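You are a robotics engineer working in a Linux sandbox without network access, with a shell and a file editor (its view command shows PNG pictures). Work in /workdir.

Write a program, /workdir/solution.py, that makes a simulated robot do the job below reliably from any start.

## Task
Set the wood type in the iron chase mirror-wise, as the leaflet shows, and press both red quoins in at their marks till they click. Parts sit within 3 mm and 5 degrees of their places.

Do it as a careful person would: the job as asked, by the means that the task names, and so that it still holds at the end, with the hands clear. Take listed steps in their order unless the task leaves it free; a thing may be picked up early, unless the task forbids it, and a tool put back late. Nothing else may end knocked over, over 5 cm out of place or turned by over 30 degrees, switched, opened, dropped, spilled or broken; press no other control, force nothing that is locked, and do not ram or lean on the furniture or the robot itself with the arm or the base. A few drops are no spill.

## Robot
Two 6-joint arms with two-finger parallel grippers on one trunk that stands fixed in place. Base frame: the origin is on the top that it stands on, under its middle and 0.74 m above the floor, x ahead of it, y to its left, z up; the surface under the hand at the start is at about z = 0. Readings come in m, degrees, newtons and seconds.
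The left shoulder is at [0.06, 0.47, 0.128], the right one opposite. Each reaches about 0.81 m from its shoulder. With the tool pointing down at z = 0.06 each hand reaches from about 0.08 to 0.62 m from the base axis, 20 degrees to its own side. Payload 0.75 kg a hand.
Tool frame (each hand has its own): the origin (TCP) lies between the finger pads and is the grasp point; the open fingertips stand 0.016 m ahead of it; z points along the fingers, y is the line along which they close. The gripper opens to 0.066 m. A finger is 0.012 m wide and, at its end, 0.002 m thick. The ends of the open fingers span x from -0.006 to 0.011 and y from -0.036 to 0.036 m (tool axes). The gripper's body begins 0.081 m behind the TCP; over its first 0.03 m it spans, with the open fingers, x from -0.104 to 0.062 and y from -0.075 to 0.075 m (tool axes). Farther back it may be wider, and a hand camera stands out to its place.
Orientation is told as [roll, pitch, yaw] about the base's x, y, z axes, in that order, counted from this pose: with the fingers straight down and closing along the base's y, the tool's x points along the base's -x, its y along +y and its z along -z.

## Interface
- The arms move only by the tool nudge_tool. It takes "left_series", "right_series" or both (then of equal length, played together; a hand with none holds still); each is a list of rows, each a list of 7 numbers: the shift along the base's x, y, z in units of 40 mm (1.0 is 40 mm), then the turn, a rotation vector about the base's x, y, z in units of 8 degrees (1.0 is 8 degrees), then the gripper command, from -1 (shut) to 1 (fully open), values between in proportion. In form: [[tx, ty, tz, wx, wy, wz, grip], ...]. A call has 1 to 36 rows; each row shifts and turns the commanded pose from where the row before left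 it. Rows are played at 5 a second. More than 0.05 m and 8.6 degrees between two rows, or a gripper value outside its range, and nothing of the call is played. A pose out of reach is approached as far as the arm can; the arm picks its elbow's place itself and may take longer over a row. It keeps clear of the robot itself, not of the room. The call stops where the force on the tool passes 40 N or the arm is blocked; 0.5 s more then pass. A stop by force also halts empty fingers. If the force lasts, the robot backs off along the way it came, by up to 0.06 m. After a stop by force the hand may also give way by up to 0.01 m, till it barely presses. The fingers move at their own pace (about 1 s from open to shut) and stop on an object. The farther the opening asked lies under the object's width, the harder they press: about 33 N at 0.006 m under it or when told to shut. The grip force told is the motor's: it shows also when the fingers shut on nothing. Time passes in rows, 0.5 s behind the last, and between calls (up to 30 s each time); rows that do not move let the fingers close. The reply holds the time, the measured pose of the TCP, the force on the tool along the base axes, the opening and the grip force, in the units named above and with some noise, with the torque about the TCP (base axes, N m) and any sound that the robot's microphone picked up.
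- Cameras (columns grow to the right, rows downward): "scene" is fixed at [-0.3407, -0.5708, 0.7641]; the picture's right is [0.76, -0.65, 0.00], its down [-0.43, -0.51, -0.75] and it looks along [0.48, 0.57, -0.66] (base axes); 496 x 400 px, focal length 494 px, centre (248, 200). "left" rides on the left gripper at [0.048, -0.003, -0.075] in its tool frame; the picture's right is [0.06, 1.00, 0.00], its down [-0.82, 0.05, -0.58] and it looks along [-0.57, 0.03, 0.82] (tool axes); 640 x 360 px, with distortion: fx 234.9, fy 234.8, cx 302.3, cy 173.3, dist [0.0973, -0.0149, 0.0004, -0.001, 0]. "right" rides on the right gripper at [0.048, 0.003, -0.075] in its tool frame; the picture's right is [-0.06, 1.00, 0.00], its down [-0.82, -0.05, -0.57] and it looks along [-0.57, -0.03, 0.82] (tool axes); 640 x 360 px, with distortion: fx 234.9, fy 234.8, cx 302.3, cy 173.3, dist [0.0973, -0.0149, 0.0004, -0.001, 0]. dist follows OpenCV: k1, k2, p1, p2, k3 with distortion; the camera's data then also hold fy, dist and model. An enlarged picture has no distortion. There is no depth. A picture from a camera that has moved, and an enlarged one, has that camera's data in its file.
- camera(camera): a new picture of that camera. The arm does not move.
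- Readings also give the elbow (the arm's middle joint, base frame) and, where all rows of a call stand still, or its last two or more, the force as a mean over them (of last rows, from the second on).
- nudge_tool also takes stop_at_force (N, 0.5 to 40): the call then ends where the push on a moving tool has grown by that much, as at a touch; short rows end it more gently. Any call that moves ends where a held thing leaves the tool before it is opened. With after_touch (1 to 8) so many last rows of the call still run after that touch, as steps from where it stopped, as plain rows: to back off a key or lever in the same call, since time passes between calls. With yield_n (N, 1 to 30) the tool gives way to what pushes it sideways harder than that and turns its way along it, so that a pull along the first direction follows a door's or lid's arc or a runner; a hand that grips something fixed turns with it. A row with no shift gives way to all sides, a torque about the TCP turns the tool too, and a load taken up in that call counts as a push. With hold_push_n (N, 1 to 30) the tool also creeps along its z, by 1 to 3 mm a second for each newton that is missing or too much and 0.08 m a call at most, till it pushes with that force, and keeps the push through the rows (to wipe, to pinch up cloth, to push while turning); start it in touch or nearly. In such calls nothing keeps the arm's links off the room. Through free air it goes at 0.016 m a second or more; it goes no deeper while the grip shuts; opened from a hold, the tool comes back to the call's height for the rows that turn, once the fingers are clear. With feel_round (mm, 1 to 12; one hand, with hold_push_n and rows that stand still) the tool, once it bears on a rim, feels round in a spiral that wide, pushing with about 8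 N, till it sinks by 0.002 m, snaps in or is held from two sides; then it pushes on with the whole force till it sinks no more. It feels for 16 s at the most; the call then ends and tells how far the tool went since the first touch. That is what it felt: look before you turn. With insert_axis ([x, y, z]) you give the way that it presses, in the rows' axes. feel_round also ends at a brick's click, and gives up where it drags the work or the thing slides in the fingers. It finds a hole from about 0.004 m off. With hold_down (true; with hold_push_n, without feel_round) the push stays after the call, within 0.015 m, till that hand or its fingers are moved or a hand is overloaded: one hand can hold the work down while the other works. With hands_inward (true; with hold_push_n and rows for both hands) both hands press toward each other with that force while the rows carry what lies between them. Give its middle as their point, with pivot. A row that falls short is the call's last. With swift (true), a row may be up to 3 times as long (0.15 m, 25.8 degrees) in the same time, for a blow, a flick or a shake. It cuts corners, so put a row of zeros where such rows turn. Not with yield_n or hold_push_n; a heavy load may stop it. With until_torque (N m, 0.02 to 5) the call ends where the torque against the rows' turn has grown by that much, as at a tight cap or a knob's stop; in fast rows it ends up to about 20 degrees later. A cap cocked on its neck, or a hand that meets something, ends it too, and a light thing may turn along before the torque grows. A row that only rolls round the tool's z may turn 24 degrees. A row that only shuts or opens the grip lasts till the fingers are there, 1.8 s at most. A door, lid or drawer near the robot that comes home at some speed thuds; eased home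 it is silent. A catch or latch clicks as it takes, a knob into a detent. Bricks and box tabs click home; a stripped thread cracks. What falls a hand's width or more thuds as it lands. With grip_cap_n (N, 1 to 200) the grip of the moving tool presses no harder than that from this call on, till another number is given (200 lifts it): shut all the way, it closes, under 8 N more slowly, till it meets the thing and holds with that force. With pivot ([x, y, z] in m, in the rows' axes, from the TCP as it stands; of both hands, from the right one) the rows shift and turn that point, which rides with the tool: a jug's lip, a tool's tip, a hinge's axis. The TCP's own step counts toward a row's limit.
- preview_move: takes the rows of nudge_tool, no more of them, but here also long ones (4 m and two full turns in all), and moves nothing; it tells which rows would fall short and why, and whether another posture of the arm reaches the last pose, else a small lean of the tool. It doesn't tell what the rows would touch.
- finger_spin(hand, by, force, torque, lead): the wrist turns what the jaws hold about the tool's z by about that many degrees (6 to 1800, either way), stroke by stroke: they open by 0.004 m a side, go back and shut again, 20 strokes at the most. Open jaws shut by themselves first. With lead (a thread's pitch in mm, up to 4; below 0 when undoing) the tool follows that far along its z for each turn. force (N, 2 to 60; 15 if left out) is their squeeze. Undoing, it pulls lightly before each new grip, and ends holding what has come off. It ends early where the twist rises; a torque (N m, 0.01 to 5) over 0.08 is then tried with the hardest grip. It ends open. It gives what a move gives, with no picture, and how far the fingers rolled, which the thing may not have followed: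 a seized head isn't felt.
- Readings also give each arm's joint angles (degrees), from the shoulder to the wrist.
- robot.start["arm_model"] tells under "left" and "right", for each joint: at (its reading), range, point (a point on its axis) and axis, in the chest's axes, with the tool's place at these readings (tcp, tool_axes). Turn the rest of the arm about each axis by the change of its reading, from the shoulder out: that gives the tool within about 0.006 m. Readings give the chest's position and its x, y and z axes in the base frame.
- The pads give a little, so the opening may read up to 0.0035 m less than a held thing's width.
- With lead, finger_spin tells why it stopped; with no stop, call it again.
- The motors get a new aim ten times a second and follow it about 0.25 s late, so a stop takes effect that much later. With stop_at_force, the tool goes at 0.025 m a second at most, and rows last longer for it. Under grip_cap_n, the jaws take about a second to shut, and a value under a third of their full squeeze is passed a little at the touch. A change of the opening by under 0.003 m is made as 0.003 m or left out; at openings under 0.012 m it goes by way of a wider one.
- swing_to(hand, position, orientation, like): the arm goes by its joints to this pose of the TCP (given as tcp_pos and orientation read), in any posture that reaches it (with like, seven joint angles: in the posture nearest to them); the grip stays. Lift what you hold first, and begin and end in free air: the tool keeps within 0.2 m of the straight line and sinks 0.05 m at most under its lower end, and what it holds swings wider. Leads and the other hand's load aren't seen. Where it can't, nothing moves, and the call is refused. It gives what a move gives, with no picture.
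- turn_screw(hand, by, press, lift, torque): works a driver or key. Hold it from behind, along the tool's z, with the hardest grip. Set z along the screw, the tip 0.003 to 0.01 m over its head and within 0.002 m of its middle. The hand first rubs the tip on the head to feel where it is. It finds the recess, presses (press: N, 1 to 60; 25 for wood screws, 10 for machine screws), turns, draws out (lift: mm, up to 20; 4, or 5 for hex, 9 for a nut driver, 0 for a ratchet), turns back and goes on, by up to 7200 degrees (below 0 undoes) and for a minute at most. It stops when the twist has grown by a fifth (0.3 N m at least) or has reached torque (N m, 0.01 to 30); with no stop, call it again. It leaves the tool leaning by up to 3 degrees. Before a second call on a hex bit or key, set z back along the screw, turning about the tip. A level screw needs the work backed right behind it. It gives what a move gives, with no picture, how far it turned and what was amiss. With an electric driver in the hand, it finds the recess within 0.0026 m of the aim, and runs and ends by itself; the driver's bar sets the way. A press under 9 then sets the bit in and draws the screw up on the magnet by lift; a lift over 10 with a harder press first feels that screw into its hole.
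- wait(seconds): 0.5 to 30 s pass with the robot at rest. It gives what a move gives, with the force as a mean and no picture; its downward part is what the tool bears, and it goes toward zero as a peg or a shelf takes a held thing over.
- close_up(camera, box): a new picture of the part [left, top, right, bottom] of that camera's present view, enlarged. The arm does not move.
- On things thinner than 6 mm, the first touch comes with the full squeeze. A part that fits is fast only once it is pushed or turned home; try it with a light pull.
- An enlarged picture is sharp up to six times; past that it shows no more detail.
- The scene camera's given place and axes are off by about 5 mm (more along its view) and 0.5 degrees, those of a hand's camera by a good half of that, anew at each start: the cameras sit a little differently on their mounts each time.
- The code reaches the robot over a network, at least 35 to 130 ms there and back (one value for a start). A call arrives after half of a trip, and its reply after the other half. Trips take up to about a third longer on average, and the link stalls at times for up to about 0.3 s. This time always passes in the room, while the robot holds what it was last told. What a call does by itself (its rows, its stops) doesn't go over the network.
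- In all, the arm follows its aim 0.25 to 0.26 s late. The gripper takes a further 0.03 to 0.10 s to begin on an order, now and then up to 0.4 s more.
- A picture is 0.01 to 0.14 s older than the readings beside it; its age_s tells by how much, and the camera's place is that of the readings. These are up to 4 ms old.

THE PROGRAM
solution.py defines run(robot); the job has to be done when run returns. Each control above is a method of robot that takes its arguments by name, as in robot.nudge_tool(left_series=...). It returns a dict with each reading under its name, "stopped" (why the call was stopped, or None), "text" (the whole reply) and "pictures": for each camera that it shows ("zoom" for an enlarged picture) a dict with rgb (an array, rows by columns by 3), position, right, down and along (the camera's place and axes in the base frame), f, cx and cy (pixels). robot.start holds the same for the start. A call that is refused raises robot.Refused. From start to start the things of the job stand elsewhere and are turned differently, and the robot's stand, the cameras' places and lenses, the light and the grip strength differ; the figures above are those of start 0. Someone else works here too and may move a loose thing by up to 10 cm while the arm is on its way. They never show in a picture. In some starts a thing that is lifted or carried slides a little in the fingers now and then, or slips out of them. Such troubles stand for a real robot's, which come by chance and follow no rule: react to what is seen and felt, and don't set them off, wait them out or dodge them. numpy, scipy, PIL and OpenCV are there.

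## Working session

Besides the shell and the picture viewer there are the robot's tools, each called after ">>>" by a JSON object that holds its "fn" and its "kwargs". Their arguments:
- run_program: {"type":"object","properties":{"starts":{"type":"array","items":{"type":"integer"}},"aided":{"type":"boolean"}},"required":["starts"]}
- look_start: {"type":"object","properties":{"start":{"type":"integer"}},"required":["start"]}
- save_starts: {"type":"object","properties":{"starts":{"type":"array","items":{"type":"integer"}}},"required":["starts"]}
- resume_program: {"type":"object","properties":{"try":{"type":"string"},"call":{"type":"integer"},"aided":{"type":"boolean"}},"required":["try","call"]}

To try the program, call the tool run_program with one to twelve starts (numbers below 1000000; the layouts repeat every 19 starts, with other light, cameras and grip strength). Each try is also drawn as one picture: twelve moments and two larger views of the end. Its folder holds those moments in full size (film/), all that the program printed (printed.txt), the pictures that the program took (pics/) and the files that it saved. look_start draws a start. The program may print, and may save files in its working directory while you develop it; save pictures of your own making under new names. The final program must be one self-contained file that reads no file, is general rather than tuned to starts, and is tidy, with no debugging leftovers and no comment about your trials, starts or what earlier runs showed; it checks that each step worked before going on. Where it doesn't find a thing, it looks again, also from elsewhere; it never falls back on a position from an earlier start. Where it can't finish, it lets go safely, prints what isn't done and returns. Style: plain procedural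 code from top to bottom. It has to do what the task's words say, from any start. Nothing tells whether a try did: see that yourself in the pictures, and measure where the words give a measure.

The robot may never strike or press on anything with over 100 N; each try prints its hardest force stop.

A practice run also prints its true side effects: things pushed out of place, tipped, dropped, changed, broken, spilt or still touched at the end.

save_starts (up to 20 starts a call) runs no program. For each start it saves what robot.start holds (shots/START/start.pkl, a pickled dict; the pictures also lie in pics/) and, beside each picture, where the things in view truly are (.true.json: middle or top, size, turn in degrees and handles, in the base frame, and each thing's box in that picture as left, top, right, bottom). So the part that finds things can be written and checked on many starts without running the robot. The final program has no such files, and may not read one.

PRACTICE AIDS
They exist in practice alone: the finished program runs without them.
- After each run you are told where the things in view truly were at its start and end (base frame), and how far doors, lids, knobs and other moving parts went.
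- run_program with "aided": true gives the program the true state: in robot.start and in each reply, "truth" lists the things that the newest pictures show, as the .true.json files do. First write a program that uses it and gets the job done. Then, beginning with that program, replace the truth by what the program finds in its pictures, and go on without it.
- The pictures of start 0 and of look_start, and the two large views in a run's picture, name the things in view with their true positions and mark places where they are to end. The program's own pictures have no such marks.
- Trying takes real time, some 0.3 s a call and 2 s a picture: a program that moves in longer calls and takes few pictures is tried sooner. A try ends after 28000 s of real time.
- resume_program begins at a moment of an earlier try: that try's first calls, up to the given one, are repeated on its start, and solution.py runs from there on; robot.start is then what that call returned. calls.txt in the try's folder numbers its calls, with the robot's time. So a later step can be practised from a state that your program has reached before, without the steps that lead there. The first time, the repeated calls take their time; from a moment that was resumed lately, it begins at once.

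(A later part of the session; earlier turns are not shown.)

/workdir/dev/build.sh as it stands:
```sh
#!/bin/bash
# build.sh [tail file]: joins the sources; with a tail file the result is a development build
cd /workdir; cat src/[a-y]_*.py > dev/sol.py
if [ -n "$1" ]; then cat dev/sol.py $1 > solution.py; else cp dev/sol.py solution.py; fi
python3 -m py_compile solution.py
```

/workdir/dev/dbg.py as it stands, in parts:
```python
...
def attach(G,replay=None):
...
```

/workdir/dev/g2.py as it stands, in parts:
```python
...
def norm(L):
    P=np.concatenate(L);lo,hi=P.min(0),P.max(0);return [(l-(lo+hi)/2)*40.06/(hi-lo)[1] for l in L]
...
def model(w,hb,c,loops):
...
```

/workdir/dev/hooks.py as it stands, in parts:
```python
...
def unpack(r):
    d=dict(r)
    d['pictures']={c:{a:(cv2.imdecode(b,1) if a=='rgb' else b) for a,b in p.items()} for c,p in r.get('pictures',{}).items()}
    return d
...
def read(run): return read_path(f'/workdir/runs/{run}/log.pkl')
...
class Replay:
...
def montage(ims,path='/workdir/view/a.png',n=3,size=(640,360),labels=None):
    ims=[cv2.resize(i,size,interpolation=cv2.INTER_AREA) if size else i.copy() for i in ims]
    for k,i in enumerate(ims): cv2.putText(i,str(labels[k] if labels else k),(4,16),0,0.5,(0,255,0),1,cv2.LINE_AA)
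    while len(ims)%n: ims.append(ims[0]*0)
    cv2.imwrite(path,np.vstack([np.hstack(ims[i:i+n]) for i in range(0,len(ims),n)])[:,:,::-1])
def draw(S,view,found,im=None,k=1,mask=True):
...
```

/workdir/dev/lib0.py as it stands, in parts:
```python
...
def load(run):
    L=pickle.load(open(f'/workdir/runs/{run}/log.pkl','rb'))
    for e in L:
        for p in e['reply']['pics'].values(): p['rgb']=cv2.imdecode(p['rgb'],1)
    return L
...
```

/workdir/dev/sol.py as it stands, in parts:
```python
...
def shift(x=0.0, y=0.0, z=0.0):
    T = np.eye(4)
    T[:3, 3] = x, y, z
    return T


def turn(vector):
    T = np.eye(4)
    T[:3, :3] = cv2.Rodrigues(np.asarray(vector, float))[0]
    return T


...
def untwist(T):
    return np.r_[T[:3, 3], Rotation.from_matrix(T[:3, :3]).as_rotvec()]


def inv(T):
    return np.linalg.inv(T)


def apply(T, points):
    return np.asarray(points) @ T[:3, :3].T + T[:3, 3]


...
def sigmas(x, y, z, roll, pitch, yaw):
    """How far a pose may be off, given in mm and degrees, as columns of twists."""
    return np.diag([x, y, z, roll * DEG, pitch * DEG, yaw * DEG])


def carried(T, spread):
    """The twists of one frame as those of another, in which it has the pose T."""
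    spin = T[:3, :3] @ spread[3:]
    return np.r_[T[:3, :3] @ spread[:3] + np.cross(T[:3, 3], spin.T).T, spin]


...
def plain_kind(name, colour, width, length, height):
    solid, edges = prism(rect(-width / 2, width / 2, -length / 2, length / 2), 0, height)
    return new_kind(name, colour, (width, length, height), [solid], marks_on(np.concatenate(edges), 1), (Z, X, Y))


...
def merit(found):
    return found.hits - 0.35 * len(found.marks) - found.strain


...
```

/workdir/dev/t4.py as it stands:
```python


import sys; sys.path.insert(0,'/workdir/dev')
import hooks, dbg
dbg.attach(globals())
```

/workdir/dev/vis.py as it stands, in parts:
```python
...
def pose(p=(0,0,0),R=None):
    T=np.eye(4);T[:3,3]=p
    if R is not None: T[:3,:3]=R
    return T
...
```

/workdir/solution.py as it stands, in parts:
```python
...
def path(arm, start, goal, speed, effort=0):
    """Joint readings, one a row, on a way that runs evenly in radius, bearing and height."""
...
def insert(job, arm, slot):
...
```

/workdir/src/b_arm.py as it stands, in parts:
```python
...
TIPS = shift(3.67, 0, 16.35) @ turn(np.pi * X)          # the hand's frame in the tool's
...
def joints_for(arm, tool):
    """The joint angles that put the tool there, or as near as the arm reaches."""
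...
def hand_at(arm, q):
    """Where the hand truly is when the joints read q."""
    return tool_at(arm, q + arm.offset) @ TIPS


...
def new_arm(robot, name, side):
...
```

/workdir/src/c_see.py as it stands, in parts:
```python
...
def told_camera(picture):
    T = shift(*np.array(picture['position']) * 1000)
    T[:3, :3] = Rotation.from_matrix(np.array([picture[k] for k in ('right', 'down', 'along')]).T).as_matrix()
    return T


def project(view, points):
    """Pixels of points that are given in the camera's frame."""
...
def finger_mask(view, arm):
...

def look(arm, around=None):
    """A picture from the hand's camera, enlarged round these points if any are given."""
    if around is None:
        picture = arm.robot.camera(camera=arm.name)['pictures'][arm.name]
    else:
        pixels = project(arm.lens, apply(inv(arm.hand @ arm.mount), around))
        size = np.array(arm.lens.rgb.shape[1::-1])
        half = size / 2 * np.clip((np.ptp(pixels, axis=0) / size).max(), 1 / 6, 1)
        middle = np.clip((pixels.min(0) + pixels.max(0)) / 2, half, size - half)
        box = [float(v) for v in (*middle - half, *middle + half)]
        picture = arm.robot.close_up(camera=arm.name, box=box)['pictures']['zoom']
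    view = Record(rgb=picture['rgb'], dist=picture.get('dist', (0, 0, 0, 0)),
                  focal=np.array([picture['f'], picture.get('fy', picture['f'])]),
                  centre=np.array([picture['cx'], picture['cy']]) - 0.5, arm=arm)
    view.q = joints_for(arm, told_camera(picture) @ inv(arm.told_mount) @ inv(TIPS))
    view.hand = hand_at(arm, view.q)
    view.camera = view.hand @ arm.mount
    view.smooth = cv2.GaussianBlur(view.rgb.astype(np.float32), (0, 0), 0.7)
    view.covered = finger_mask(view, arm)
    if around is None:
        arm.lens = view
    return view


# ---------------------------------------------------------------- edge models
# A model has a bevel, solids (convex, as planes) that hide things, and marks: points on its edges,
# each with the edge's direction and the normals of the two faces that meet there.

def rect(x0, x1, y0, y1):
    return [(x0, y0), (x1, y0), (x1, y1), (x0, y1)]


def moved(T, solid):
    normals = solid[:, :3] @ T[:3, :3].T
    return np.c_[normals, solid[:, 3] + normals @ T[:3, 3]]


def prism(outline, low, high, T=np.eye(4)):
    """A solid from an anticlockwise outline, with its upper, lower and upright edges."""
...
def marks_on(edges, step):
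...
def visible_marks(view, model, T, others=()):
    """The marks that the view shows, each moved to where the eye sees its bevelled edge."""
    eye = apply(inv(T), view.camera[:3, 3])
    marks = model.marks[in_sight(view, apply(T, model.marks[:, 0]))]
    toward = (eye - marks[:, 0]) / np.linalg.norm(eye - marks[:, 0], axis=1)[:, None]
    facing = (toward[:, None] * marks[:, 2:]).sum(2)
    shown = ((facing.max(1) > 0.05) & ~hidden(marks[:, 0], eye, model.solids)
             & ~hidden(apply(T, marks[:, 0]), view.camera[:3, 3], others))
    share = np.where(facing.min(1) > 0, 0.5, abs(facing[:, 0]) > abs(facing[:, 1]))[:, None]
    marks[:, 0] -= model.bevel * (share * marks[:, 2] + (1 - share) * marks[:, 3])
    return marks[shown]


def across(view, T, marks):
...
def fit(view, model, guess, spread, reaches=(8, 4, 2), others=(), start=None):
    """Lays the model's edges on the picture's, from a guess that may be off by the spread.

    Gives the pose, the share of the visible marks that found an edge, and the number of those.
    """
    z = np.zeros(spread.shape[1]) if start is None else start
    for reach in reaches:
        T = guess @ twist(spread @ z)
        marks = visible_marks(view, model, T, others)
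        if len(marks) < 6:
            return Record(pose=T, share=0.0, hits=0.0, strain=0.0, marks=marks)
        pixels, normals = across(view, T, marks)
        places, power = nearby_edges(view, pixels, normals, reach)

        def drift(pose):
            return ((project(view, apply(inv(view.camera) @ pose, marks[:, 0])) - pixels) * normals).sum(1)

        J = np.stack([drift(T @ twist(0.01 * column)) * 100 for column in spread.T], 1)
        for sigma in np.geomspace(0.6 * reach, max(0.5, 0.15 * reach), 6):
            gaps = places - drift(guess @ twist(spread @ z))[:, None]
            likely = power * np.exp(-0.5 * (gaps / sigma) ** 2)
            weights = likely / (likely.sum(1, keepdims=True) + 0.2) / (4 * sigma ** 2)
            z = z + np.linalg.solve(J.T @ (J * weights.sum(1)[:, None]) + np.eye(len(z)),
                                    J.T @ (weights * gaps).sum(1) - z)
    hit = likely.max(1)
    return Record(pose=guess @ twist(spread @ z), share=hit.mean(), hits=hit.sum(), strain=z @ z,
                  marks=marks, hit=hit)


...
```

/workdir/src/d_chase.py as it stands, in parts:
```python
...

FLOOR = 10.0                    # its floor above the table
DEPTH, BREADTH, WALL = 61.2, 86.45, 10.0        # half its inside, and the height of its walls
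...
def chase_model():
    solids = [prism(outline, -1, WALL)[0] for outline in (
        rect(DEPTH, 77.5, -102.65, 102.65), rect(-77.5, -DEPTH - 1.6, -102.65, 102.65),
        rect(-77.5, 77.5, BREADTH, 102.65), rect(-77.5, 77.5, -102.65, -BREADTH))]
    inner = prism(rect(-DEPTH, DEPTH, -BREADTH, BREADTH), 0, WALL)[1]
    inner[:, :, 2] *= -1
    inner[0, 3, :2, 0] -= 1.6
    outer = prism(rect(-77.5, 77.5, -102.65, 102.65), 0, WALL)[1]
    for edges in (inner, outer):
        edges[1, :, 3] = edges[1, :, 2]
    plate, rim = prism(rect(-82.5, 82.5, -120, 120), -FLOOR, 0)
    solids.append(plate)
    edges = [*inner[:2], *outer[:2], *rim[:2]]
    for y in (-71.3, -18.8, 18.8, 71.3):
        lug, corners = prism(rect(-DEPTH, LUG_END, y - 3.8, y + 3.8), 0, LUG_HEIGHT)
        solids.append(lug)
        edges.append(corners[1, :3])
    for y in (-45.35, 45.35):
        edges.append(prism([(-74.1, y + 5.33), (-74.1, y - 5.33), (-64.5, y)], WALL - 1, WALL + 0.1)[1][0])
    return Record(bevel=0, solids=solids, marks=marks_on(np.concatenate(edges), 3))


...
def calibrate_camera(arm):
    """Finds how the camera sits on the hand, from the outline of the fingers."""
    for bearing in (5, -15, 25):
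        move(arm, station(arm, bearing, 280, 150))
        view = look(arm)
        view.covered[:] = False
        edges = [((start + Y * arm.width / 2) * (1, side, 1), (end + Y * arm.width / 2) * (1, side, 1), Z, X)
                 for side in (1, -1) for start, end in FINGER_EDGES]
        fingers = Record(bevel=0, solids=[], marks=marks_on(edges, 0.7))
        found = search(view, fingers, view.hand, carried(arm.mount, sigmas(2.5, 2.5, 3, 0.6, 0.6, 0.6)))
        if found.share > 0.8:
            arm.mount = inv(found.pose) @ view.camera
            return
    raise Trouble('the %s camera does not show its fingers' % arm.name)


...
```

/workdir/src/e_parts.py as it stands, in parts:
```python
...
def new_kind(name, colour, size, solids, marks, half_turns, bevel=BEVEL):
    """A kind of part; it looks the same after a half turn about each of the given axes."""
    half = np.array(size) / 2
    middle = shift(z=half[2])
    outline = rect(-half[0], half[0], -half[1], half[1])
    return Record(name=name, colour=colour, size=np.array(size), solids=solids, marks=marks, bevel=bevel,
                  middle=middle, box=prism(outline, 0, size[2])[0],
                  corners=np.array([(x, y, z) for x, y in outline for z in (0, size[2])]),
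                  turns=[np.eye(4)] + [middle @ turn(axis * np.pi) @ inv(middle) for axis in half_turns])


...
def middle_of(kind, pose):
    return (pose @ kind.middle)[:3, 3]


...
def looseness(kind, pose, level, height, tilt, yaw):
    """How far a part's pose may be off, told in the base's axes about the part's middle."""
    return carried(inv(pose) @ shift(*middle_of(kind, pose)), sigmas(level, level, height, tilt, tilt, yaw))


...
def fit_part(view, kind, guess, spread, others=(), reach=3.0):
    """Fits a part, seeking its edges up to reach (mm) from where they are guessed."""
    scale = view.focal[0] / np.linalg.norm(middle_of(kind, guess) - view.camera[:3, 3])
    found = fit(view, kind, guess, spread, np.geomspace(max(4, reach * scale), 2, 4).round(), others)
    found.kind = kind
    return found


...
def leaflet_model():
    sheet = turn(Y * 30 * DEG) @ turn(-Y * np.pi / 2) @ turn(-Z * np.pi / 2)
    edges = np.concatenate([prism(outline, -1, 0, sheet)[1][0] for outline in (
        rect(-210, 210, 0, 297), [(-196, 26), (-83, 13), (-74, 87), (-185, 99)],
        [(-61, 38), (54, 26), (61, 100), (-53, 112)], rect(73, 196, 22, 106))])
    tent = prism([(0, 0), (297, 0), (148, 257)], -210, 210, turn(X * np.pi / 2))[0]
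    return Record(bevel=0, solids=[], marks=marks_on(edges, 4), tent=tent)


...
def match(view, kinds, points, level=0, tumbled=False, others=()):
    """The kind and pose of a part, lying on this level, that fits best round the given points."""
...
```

View /workdir/view/a.png

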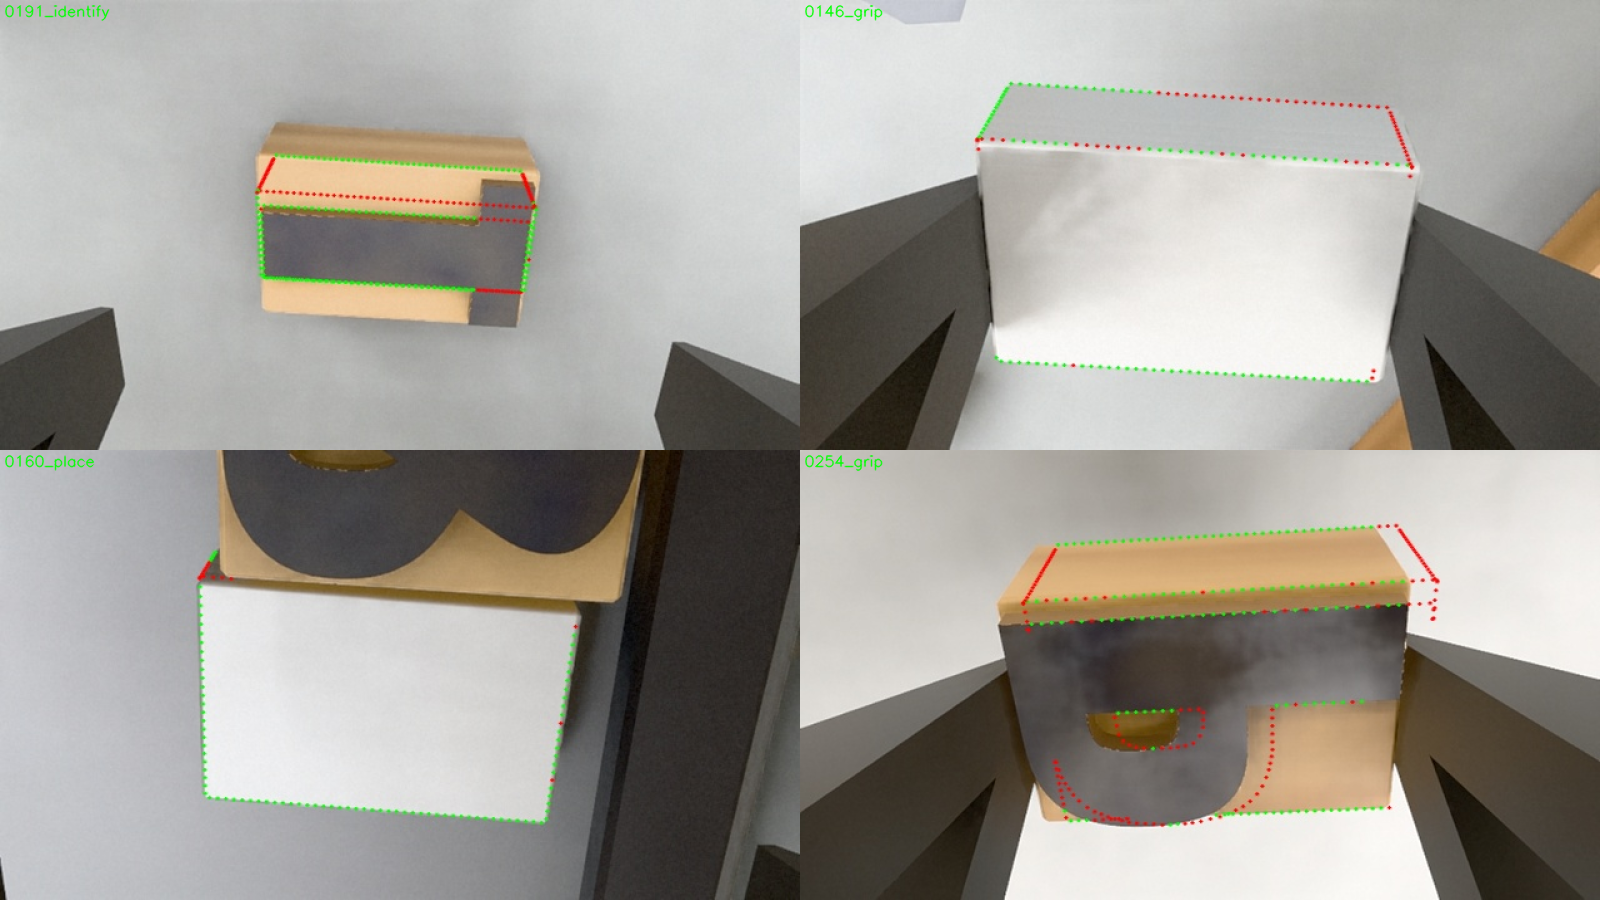

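```bash
cd /workdir && df -h . | tail -1; du -sh runs | tail -1; cat > dev/cases.py <<'E'
"""cases.py RUN: replays an old run with its own code and stores what each noted fit saw."""
import sys,pickle,numpy as np,cv2,re
sys.path.insert(0,'/workdir/dev');import hooks,dbg
run=sys.argv[1]
src=open(f'/workdir/runs/{run}/solution.py').read().split('import sys; sys.path')[0]
G={};exec(src,G);st=dbg.attach(G,True)
out=[]
def note(what,part,found,view,extra=None):
    job=st.job
    others=G['in_the_way'](job,part) if what in('identify','second','place') else G['solids_of'](job.parts) if what=='chase' else []
    out.append(dict(what=what,n=st.robot.n,kind=found.kind.name if hasattr(found,'kind') else '',pose=found.pose,share=found.share,camera=view.camera,hand=view.hand,mount=view.arm.mount,width=view.arm.width,others=others,arm=view.arm.name))
G['note']=note;G['trace']=G['tell']=G['print']=lambda *a:None
try: G['run'](hooks.Replay(run))
except hooks.End as e: print(e)
pickle.dump(out,open(f'/workdir/runs/{run}/cases.pkl','wb'));print(len(out))
E
(python3 dev/cases.py 016_start0 & python3 dev/cases.py 016_start1; wait) 2>&1 | tail
```

```text
/dev/vda        252G  2.5G   79G   4% /
899M	runs
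[112] chase 280.6 3.0 10.0 0.0 0.0 0.6 [array([ 0.7,  0. ,  0.7, -0.1,  2.2,  3.2]), array([ 0.3, -0.5,  0.8,  1.2, -1.2,  0.4])] 17
[112] [('T', 92, 174), ('E', 230, -380), ('quoin', 381, 145), ('T', 363, -156), ('quoin', 439, -93), ('I', 152, 298), ('P', 8, 310), ('S', 436, 382), ('O', 312, 184), ('thick reglet', 53, -239), ('P', 105, -22), ('&', 289, -208), ('R', 503, -305), ('thin reglet', 258, 321), ('N', 154, -151), ('S', 323, -278), ('wide spacer', 419, 51), ('narrow spacer', 143, 77)]
[112] chase 286.8 2.5 10.0 0.0 0.0 0.6 [array([ 1.4,  0. ,  0. , -1. ,  2. ,  0.4]), array([ 1. ,  0.2,  0.1, -1.9, -1.4,  0.1])] 17
[112] [('&', 177, -117), ('E', 235, -383), ('quoin', 441, -107), ('quoin', 420, 106), ('T', 453, -181), ('S', 212, -272), ('P', 141, -230), ('thin reglet', 401, 254), ('N', 456, -27), ('T', 48, 106), ('I', 269, 294), ('P', 303, 203), ('O', 188, 218), ('R', 148, 0), ('S', 32, 295), ('thick reglet', 422, -302), ('narrow spacer', 80, 214), ('wide spacer', 332, 285)]
169
104
```

```bash
cd /workdir && python3 - <<'E'
import json,glob
for s in range(19):
    for f in glob.glob(f'shots/{s}/**/*scene*.true.json',recursive=True):
        t=json.load(open(f)); t=t if isinstance(t,list) else t.get('things',[])
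        print(s,len(t),[(o['name'],o['centre']) for o in t if ' e ' in o['name'] or ' k ' in o['name'] or not any(w in o['name'] for w in('block','spacer','reglet','quoin'))])
E
```

```text
0 16 []
1 16 []
2 16 []
3 16 []
4 16 []
5 16 []
6 16 []
7 16 []
8 16 []
9 16 []
10 16 []
11 16 []
12 16 []
13 16 []
14 16 []
15 16 []
16 16 []
17 16 []
18 16 []
```

View /workdir/runs/016_start0/film.png

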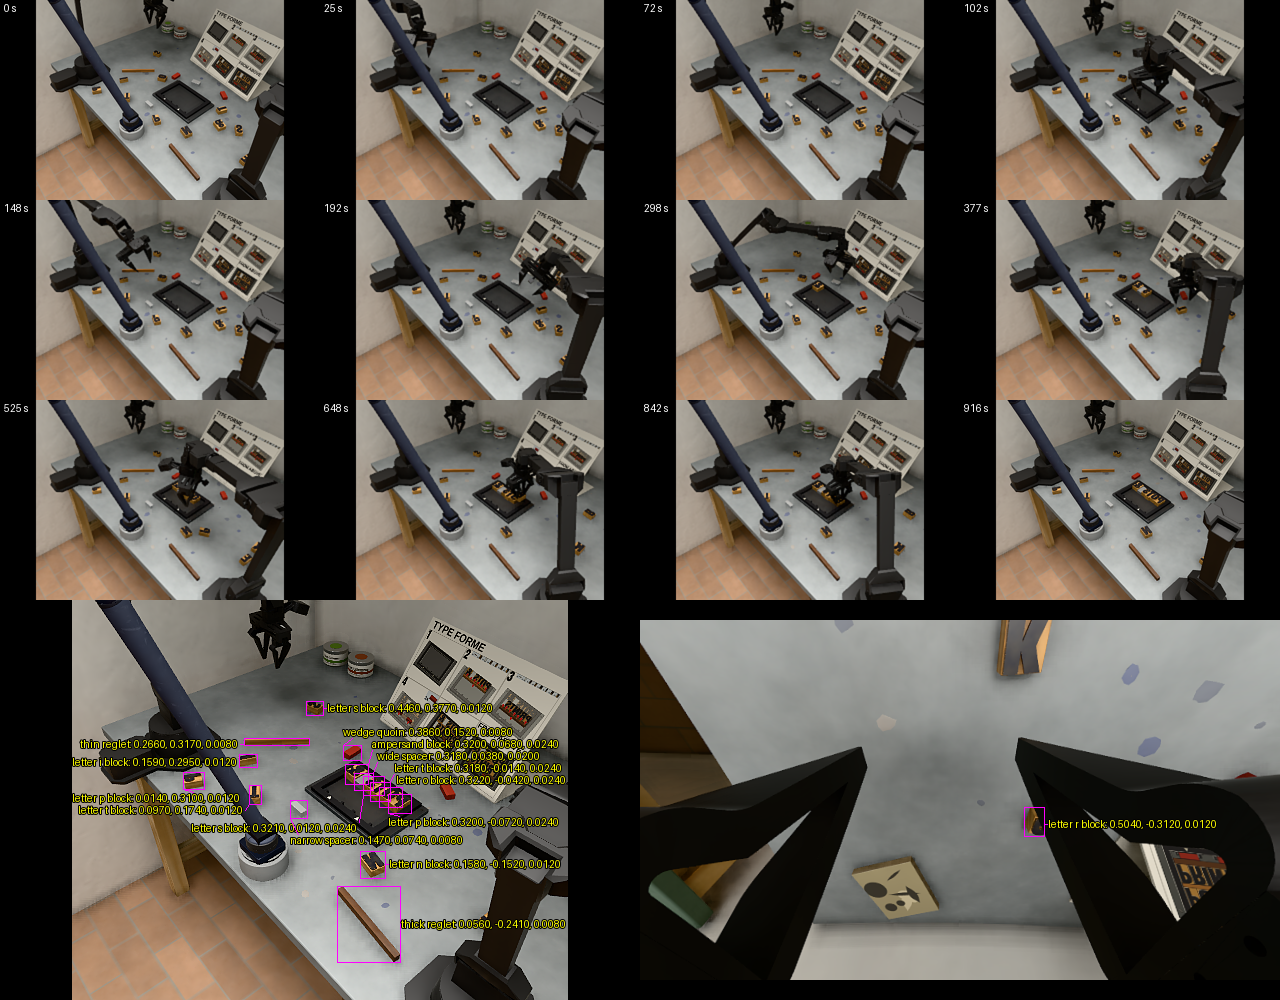

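```bash
cd /workdir && python3 - <<'E'
import re
p='src/c_see.py';s=open(p).read()
old=s[s.index("def look(arm, around=None):"):s.index("# ---------------------------------------------------------------- edge models")]
new='''def new_view(arm, picture):
    """A picture with its camera; one that is enlarged more than twice is shrunk to that."""
    shrink = min(1.0, 480 / picture['f'])
    rgb = cv2.resize(picture['rgb'], None, fx=shrink, fy=shrink, interpolation=cv2.INTER_AREA)
    view = Record(rgb=rgb, dist=picture.get('dist', (0, 0, 0, 0)), arm=arm,
                  focal=np.array([picture['f'], picture.get('fy', picture['f'])]) * shrink,
                  centre=np.array([picture['cx'], picture['cy']]) * shrink - 0.5)
    view.q = joints_for(arm, told_camera(picture) @ inv(arm.told_mount) @ inv(TIPS))
    view.hand = hand_at(arm, view.q)
    view.camera = view.hand @ arm.mount
    view.smooth = cv2.GaussianBlur(rgb.astype(np.float32), (0, 0), 0.7)
    view.covered = finger_mask(view, arm)
    return view


def look(arm, around=None):
    """A picture from the hand's camera, enlarged round these points if any are given."""
    if around is None:
        view = arm.lens = new_view(arm, arm.robot.camera(camera=arm.name)['pictures'][arm.name])
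    else:
        pixels = project(arm.lens, apply(inv(arm.hand @ arm.mount), around))
        size = np.array(arm.lens.rgb.shape[1::-1])
        half = size / 2 * np.clip((np.ptp(pixels, axis=0) / size).max(), 1 / 4, 1)
        middle = np.clip((pixels.min(0) + pixels.max(0)) / 2, half, size - half)
        box = [float(v) for v in (*middle - half, *middle + half)]
        view = new_view(arm, arm.robot.close_up(camera=arm.name, box=box)['pictures']['zoom'])
    arm.q, arm.hand = view.q, view.hand
    return view


'''
s=s.replace(old,new)
s=s.replace("""        for sigma in np.geomspace(0.6 * reach, max(0.5, 0.15 * reach), 6):
""","""        scale = view.focal[0] / np.linalg.norm(apply(T, marks[:, 0]) - view.camera[:3, 3], axis=1).mean()
        for sigma in np.geomspace(0.6 * reach, max(0.5, 0.15 * reach, TRUENESS * scale), 6):
""")
s=s.replace("""def rect(x0,""","""TRUENESS = 0.2          # how far a model's edges may be from the true ones


def rect(x0,""")
open(p,'w').write(s)
p='src/d_chase.py';s=open(p).read()
s=s.replace("FLOOR = 10.0 ","FLOOR = 12.0 ");open(p,'w').write(s)
p='src/e_parts.py';s=open(p).read()
s=s.replace("np.geomspace(max(4, reach * scale), 2, 4).round()","np.geomspace(max(4, reach * scale), max(2, 0.6 * scale), 4).round()");open(p,'w').write(s)
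E
dev/build.sh dev/t4.py
cat > dev/cs.py <<'E'
import sys,pickle,numpy as np,cv2,types
sys.path.insert(0,'/workdir/dev');import hooks,sol as S
KIND={k.name:k for k in S.KINDS}
def load(run):
    L=hooks.read(run);C=pickle.load(open(f'/workdir/runs/{run}/cases.pkl','rb'))
    arms={}
    rb=types.SimpleNamespace(start=hooks.unpack(L[0][2]))
    for c in C:
        r=hooks.unpack(L[c['n']][2]);pic=list(r['pictures'].values())[0]
        arm=S.new_arm(rb,c['arm'],1 if c['arm']=='left' else -1);arm.mount=c['mount'];arm.width=c['width']
        v=S.new_view(arm,pic);v.camera=c['camera'];v.hand=c['hand']
        c=types.SimpleNamespace(**c);c.view=v;c.kind=KIND.get(c.kind);c.run=run
        yield c
def six(T): return S.untwist(T)/(1,1,1,S.DEG,S.DEG,S.DEG)
E
cat > dev/c1.py <<'E'
from cs import *
for run in ('016_start0','016_start1'):
  seen={}
  for c in load(run):
    if c.what!='identify': continue
    seen[c.kind.name]=seen.get(c.kind.name,0)+1
    if seen[c.kind.name]>2: continue
    kind=c.kind;pose=S.shift(1.5,-1,0)@c.pose
    f=S.fit_part(c.view,kind,pose,S.looseness(kind,pose,3,2.5,0.6,3),c.others,4)
    kinds=[o for o in S.KINDS if o.colour==kind.colour and (o.size[0]>60)==(kind.size[0]>60)]
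    pts=S.middle_of(kind,pose)+[x*pose[:3,0]*max(1,kind.size[0]/40)+y*pose[:3,1]+z*pose[:3,2] for x in(-9,9) for y in(-9,9) for z in(-9,9)]
    a=S.match(c.view,kinds,pts,0,False,c.others)
    print(c.n,kind.name,'old %.2f new %.2f'%(c.share,f.share),six(S.inv(c.pose)@f.pose),'|',a.kind.name,'%.2f lead %.0f'%(a.share,a.lead),{k[-1]:int(v) for k,v in a.rivals.items() if k!=a.kind.name})
E
cd dev && python3 c1.py
```

```text
115 letter & old 0.64 new 0.73 [-0.01 -0.01  0.03 -0.03  0.24  0.01] | letter & 0.72 lead 99 {'K': 111, 'R': 101, 'O': 109, 'N': 105, 'P': 99}
139 wide spacer old 0.63 new 0.56 [ 0.1   0.04 -1.    0.11  0.24  0.03] | narrow spacer 0.66 lead 2 {'r': 12}
167 letter S old 0.65 new 0.81 [-0.04  0.06 -0.22  0.13 -0.05 -0.04] | letter S 0.80 lead 53 {'O': 253, 'R': 224, 'K': 192, 'P': 119, 'T': 125}
190 letter T old 0.55 new 0.74 [ 0.03  0.03 -0.26 -0.03  0.14  0.03] | letter T 0.74 lead 25 {'P': 118, 'R': 138, 'E': 95, 'I': 73}
214 letter O old 0.69 new 0.76 [ 0.03 -0.01 -0.1   0.04  0.02  0.02] | letter O 0.76 lead 0 {'T': 162, 'N': 88, 'I': 91, 'R': 85}
238 letter P old 0.61 new 0.82 [-0.01  0.01 -0.07  0.04  0.01 -0.02] | letter P 0.82 lead 63 {'R': 136, 'O': 145, 'T': 145, 'S': 138, 'K': 117, 'E': 109}
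258 letter P old 0.53 new 0.73 [-0.05  0.05 -0.32  0.05 -0.17 -0.02] | letter P 0.73 lead 46 {'S': 154, 'R': 104, 'O': 125, 'K': 106, 'I': 97}
115 letter & old 0.65 new 0.73 [-0.03 -0.03  0.05 -0.09  0.33 -0.01] | letter & 0.73 lead 101 {'S': 119, 'R': 110, 'O': 116, 'K': 114, 'N': 101, 'P': 102}
140 wide spacer old 0.62 new 0.52 [ 0.24  0.04 -1.55  0.11  0.17  0.02] | narrow spacer 0.67 lead 0 {'r': 24}
164 letter S old 0.60 new 0.75 [ 0.02 -0.03 -0.07 -0.07 -0.04 -0.  ] | letter S 0.75 lead 81 {'O': 217, 'R': 194, 'P': 130, 'E': 148, 'K': 146}
191 letter I old 0.61 new 0.62 [-0.01  0.08 -0.05  0.22 -0.   -0.08] | letter T 0.73 lead 33 {'P': 130, 'E': 96, 'K': 164, 'R': 137, 'I': 51}
195 letter T old 0.66 new 0.79 [-0.07 -0.01 -0.29  0.08 -0.02 -0.06] | letter T 0.79 lead 37 {'E': 154, 'K': 184, 'P': 183, 'R': 163, 'I': 82}
220 letter O old 0.58 new 0.69 [ 0.02 -0.03 -0.06 -0.07  0.02 -0.03] | letter O 0.69 lead 0 {'N': 100, 'R': 91, 'P': 89, 'I': 95}
247 letter P old 0.59 new 0.70 [-0.04 -0.03 -0.23 -0.08 -0.13  0.02] | letter P 0.70 lead 77 {'O': 187, 'K': 171, 'R': 120, 'N': 153, 'I': 85}
266 letter P old 0.56 new 0.68 [-0.02  0.01 -0.2   0.   -0.15  0.07] | letter P 0.68 lead 62 {'T': 149, 'O': 141, 'K': 125, 'R': 94, 'I': 82}
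289 thin reglet old 0.79 new 0.80 [-0.08  0.03  0.26  0.11  0.27 -0.  ] | thin reglet 0.80 lead 0 {'t': 94}
342 thin reglet old 0.76 new 0.76 [-0.44 -0.    0.25  0.   -0.1  -0.  ] | thin reglet 0.83 lead 1 {'t': 151}
```

```bash
cd /workdir/dev && cat > c2.py <<'E'
from cs import *
ims=[];labs=[]
for run in ('016_start0','016_start1'):
  for c in load(run):
    if c.kind is not S.WIDE or c.what not in('identify','second'): continue
    kind=c.kind;pose=c.pose
    f=S.fit_part(c.view,kind,pose,S.looseness(kind,pose,3,2.5,0.6,3),c.others,4)
    uv=S.project(c.view,S.apply(S.inv(c.view.camera)@pose,kind.corners));m=uv.mean(0).astype(int)
    k=4;im=hooks.draw(S,c.view,f,k=k,mask=False);raw=hooks.draw(S,c.view,None,k=k,mask=False)
    crop=lambda i:cv2.getRectSubPix(i,(800,600),tuple(((uv.max(0)+uv.min(0))/2*k).tolist()))
    ims+=[crop(im)];labs+=[f'{c.n} {c.what}'];print(c.view.rgb.shape,six(f.pose))
hooks.montage(ims,n=2,size=(800,600),labels=labs)
E
python3 c2.py
```

```text
(253, 452, 3) [ 417.83   51.18   -5.12    2.09   -0.05 -161.55]
(210, 375, 3) [ 417.73   51.34   -4.59    1.04   -0.21 -161.24]
(243, 434, 3) [331.21 284.95  -2.79  -0.21  -0.05 -60.72]
(200, 357, 3) [331.02 285.26  -2.94  -0.35  -0.29 -60.58]
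```

View /workdir/view/a.png

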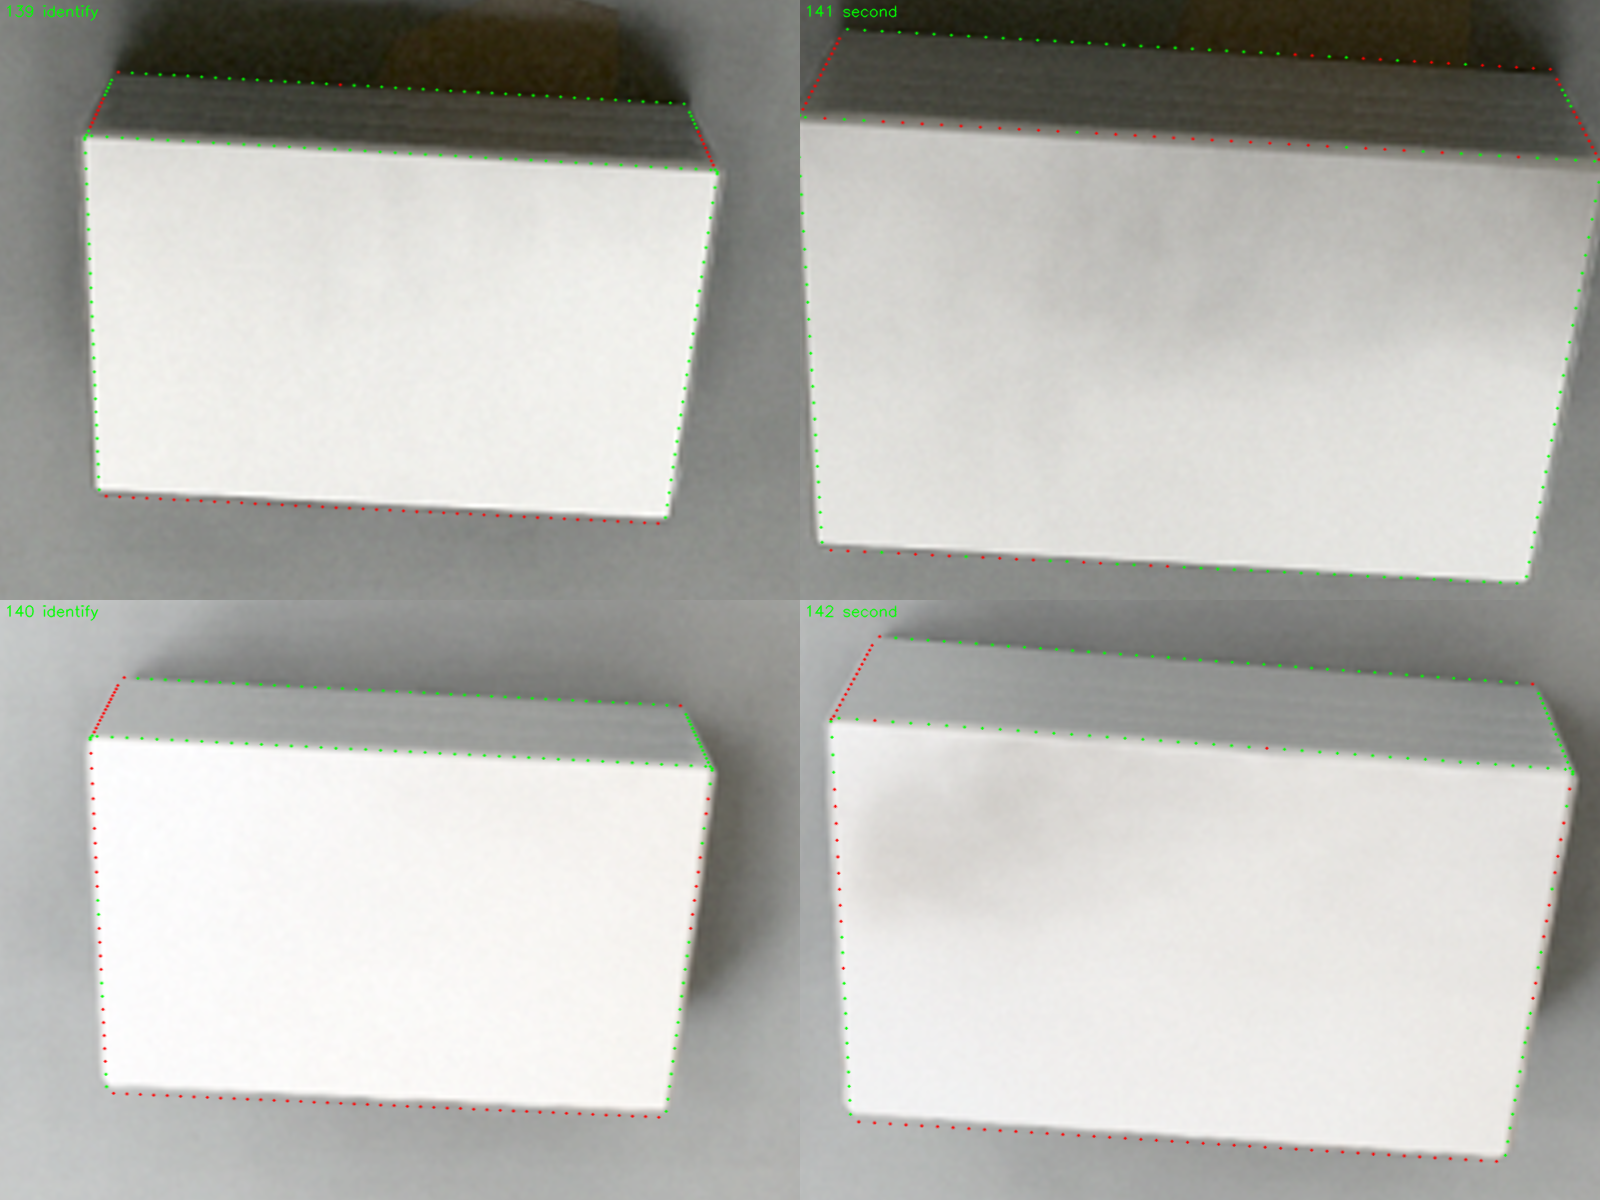

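```bash
cd /workdir && python3 - <<'E'
p='src/c_see.py';s=open(p).read()
s=s.replace("""    share = np.where(facing.min(1) > 0, 0.5, abs(facing[:, 0]) > abs(facing[:, 1]))[:, None]
    marks[:, 0] -= model.bevel * (share * marks[:, 2] + (1 - share) * marks[:, 3])
""","""    share = np.where(facing.min(1) > 0, 0.5, abs(facing[:, 0]) > abs(facing[:, 1]))
    upward = marks[:, 2:] @ T[2, :3] * model.gleams
    share = np.where(upward.max(1) > 0.7, upward.argmax(1), share)[:, None]
    marks[:, 0] -= model.bevel * (share * marks[:, 2] + (1 - share) * marks[:, 3])
""")
s=s.replace("""# each with the edge's direction and the normals of the two faces that meet there.
""","""# each with the edge's direction and the normals of the two faces that meet there.
# Where it gleams, the rim of its upper face shows more clearly than its outline.
""")
s=s.replace("""def moved(T, solid):""","""def new_model(solids, marks, bevel=0, gleams=False, **more):
    return Record(solids=solids, marks=marks, bevel=bevel, gleams=gleams, **more)


def moved(T, solid):""")
open(p,'w').write(s)
p='src/d_chase.py';s=open(p).read()
s=s.replace("Record(bevel=0, solids=solids, marks=marks_on(np.concatenate(edges), 3))","new_model(solids, marks_on(np.concatenate(edges), 3))")
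s=s.replace("Record(bevel=0, solids=[], marks=marks_on(edges, 0.7))","new_model([], marks_on(edges, 0.7))")
open(p,'w').write(s)
p='src/e_parts.py';s=open(p).read()
s=s.replace("Record(bevel=0, solids=[], marks=marks_on(edges, 4), tent=tent)","new_model([], marks_on(edges, 4), tent=tent)")
s=s.replace("""    return Record(name=name, colour=colour, size=np.array(size), solids=solids, marks=marks, bevel=bevel,
                  middle=middle, box=prism(outline, 0, size[2])[0],
                  corners=np.array([(x, y, z) for x, y in outline for z in (0, size[2])]),
                  turns=[np.eye(4)] + [middle @ turn(axis * np.pi) @ inv(middle) for axis in half_turns])
""","""    return new_model(solids, marks, bevel, colour == 'grey', name=name, colour=colour, size=np.array(size),
                     middle=middle, box=prism(outline, 0, size[2])[0],
                     corners=np.array([(x, y, z) for x, y in outline for z in (0, size[2])]),
                     turns=[np.eye(4)] + [middle @ turn(axis * np.pi) @ inv(middle) for axis in half_turns])
""")
open(p,'w').write(s)
E
dev/build.sh dev/t4.py; cd dev; python3 c1.py | grep -i "spacer"; cat > c3.py <<'E'
from cs import *
for run in ('016_start0','016_start1'):
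  for c in load(run):
    if c.what=='chase':
        sp=S.carried(S.inv(c.pose)@c.view.hand,S.sigmas(1,1,1,.25,.25,.25))
        f=S.fit(c.view,S.CHASE,c.pose,2.5*sp,(12,6,3,2),c.others)
        if c.n<340: print(c.n,c.arm,'chase old %.2f new %.2f'%(c.share,f.share),len(f.marks),six(S.inv(c.pose)@f.pose))
    elif c.kind.colour=='grey':
        f=S.fit_part(c.view,c.kind,c.pose,S.looseness(c.kind,c.pose,1.5,2.5,0.7,1.5),c.others)
        print(c.n,c.what,c.kind.name,'old %.2f new %.2f'%(c.share,f.share),six(S.inv(c.pose)@f.pose))
E
python3 c3.py
```

```text
139 wide spacer old 0.63 new 0.52 [-0.16  0.04  0.37 -0.02 -1.11 -0.06] | narrow spacer 0.66 lead 2 {'r': 19}
140 wide spacer old 0.62 new 0.54 [ 0.14 -0.32 -0.98  0.69 -1.    0.2 ] | wide spacer 0.53 lead 0 {'r': 9}
124 right chase old 0.69 new 0.70 203 [-0.08 -0.01  0.03  0.   -0.07 -0.04]
134 right chase old 0.66 new 0.67 274 [ 0.13  0.01  0.11 -0.07  0.06  0.05]
139 identify wide spacer old 0.63 new 0.52 [-0.16  0.03  0.43  0.16 -1.2   0.01]
141 second wide spacer old 0.58 new 0.47 [ 0.24 -0.01  0.85  0.22 -0.81  0.06]
147 grip wide spacer old 0.68 new 0.70 [-0.54 -0.3   1.26  0.41 -1.15  0.3 ]
149 grip wide spacer old 0.77 new 0.76 [-0.48 -0.67  1.33  0.17 -1.07  0.11]
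150 left chase old 0.61 new 0.61 365 [-0.04  0.01  0.01  0.02 -0.07  0.02]
162 left chase old 0.71 new 0.71 492 [-0.01 -0.01  0.    0.01 -0.04  0.01]
163 place wide spacer old 0.97 new 0.83 [-1.04  0.01  3.48 -0.07  0.01 -0.19]
176 right chase old 0.68 new 0.67 257 [-0.02 -0.01  0.02 -0.02 -0.05 -0.01]
186 right chase old 0.58 new 0.59 363 [-0.01 -0.    0.01 -0.01 -0.03 -0.01]
199 right chase old 0.70 new 0.70 282 [-0.   -0.02  0.    0.02 -0.   -0.01]
209 right chase old 0.66 new 0.66 385 [-0.   -0.01  0.01  0.01 -0.01  0.  ]
223 left chase old 0.62 new 0.63 158 [-0.22 -0.12  0.08 -0.02 -0.3   0.02]
232 left chase old 0.74 new 0.75 327 [-0.04  0.01  0.03  0.02 -0.05  0.02]
247 right chase old 0.49 new 0.49 466 [ 0.01 -0.01 -0.   -0.    0.01 -0.01]
299 right chase old 0.48 new 0.48 468 [ 0.   -0.   -0.   -0.    0.01 -0.  ]
319 right chase old 0.51 new 0.51 467 [-0.01 -0.   -0.   -0.   -0.02 -0.01]
329 right chase old 0.39 new 0.40 588 [ 0.03 -0.06  0.08 -0.02  0.02  0.04]
124 right chase old 0.74 new 0.74 167 [ 0.01 -0.01 -0.01 -0.01  0.04 -0.01]
135 right chase old 0.78 new 0.79 253 [-0.1  -0.04  0.01  0.02 -0.06 -0.05]
140 identify wide spacer old 0.62 new 0.55 [ 0.16 -0.29 -1.    0.86 -1.06  0.24]
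142 second wide spacer old 0.47 new 0.53 [-0.18 -0.18  0.34  0.82 -0.48  0.41]
146 grip wide spacer old 0.49 new 0.57 [-0.43  0.37  1.07  0.07 -0.95  0.17]
148 grip wide spacer old 0.76 new 0.75 [-0.55 -0.61  1.39  0.02 -1.04  0.01]
149 left chase old 0.57 new 0.57 364 [-0.01 -0.    0.02 -0.   -0.03 -0.  ]
159 left chase old 0.52 new 0.52 484 [ 0.03 -0.    0.07  0.04 -0.02 -0.03]
160 place wide spacer old 0.77 new 0.60 [-0.78  0.26  2.68  0.36 -0.04  0.04]
173 left chase old 0.57 new 0.57 320 [ 0.02 -0.01  0.05  0.03 -0.03 -0.  ]
185 left chase old 0.62 new 0.63 451 [-0.06  0.02 -0.01  0.   -0.1   0.03]
204 right chase old 0.60 new 0.60 278 [-0.02 -0.    0.02 -0.02 -0.05 -0.01]
215 right chase old 0.68 new 0.68 388 [-0.01  0.01  0.01 -0.01 -0.03 -0.  ]
231 left chase old 0.66 new 0.65 161 [-0.07  0.25 -0.06 -0.03  0.09  0.17]
242 left chase old 0.67 new 0.67 328 [-0.06  0.01  0.07  0.05 -0.09  0.03]
275 right chase old 0.51 new 0.50 418 [-0.02  0.   -0.01  0.01  0.03  0.03]
284 right chase old 0.59 new 0.60 567 [-0.01 -0.    0.01  0.   -0.04 -0.01]
299 left chase old 0.88 new 0.88 134 [ 0.    0.02  0.   -0.03  0.    0.01]
307 left chase old 0.88 new 0.88 136 [-0.01  0.02  0.   -0.03 -0.01  0.01]
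315 left chase old 0.86 new 0.86 135 [-0.    0.03  0.   -0.03 -0.01  0.02]
326 left chase old 0.84 new 0.85 136 [ 0.01  0.03  0.01 -0.02  0.02  0.01]
```

```bash
cd /workdir/dev && cat > c4.py <<'E'
from cs import *
ks={w:S.plain_kind('w','grey',w,42,16) for w in np.arange(24.6,27.1,0.3)}
for run in ('016_start0','016_start1'):
  for c in load(run):
    if c.kind is S.WIDE:
        r=[]
        for w,k in ks.items():
            p=c.pose@S.shift(z=2)
            f=S.fit_part(c.view,k,p,S.looseness(k,p,1.5,2.5,0.4,1.5),c.others);r.append((S.merit(f),w,f))
        m,w,f=max(r,key=lambda a:a[0])
        print(c.n,c.what,'w %.1f share %.2f'%(w,f.share),six(S.inv(c.pose)@f.pose),[int(a[0]) for a in r])
E
python3 c4.py; python3 c2.py
```

```text
139 identify w 25.2 share 0.80 [-1.13 -0.04  2.81  0.06 -1.27 -0.03] [25, 59, 82, 81, 56, 33, 18, 45, 43]
141 second w 25.2 share 0.80 [-0.53 -0.07  2.33  0.03 -1.09 -0.04] [33, 66, 86, 83, 58, 28, 5, 47, 45]
147 grip w 27.0 share 0.78 [ 0.92 -1.12 -1.49  0.06 -0.71  0.07] [23, 42, 57, 62, 60, 51, 42, 63, 66]
149 grip w 25.2 share 0.83 [-1.42 -0.71  3.09  0.05 -0.04  0.16] [52, 69, 76, 75, 57, 58, 50, 38, 28]
163 place w 24.9 share 0.94 [-0.46  0.01  3.67 -0.03 -0.01 -0.19] [57, 60, 58, 52, 46, 48, 48, 49, 49]
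140 identify w 25.2 share 0.73 [-1.05 -0.18  2.45 -0.2  -1.13 -0.13] [26, 54, 69, 64, 45, 36, 23, 28, 29]
142 second w 25.2 share 0.74 [-1.25 -0.06  2.92 -0.06 -0.79 -0.02] [39, 65, 77, 72, 59, 39, 23, 39, 37]
146 grip w 27.0 share 0.55 [ 0.84 -0.26 -1.43  0.05 -0.45  0.13] [6, 18, 25, 13, 24, 29, 29, 25, 30]
148 grip w 27.0 share 0.75 [ 0.88  0.2  -1.47  0.08 -0.6   0.03] [39, 55, 60, 58, 57, 58, 47, 35, 61]
160 place w 25.2 share 0.88 [-0.72  0.12  3.55  0.01 -0.09 -0.21] [58, 59, 59, 53, 41, 30, 40, 45, 43]
(253, 452, 3) [ 418.05   51.26   -3.74    0.16   -0.2  -161.65]
(210, 375, 3) [ 418.     51.51   -3.33    0.54   -0.53 -161.57]
(243, 434, 3) [330.85 284.86  -2.23  -0.32  -1.41 -60.53]
(200, 357, 3) [330.74 285.19  -2.44  -0.42  -1.78 -60.33]
```

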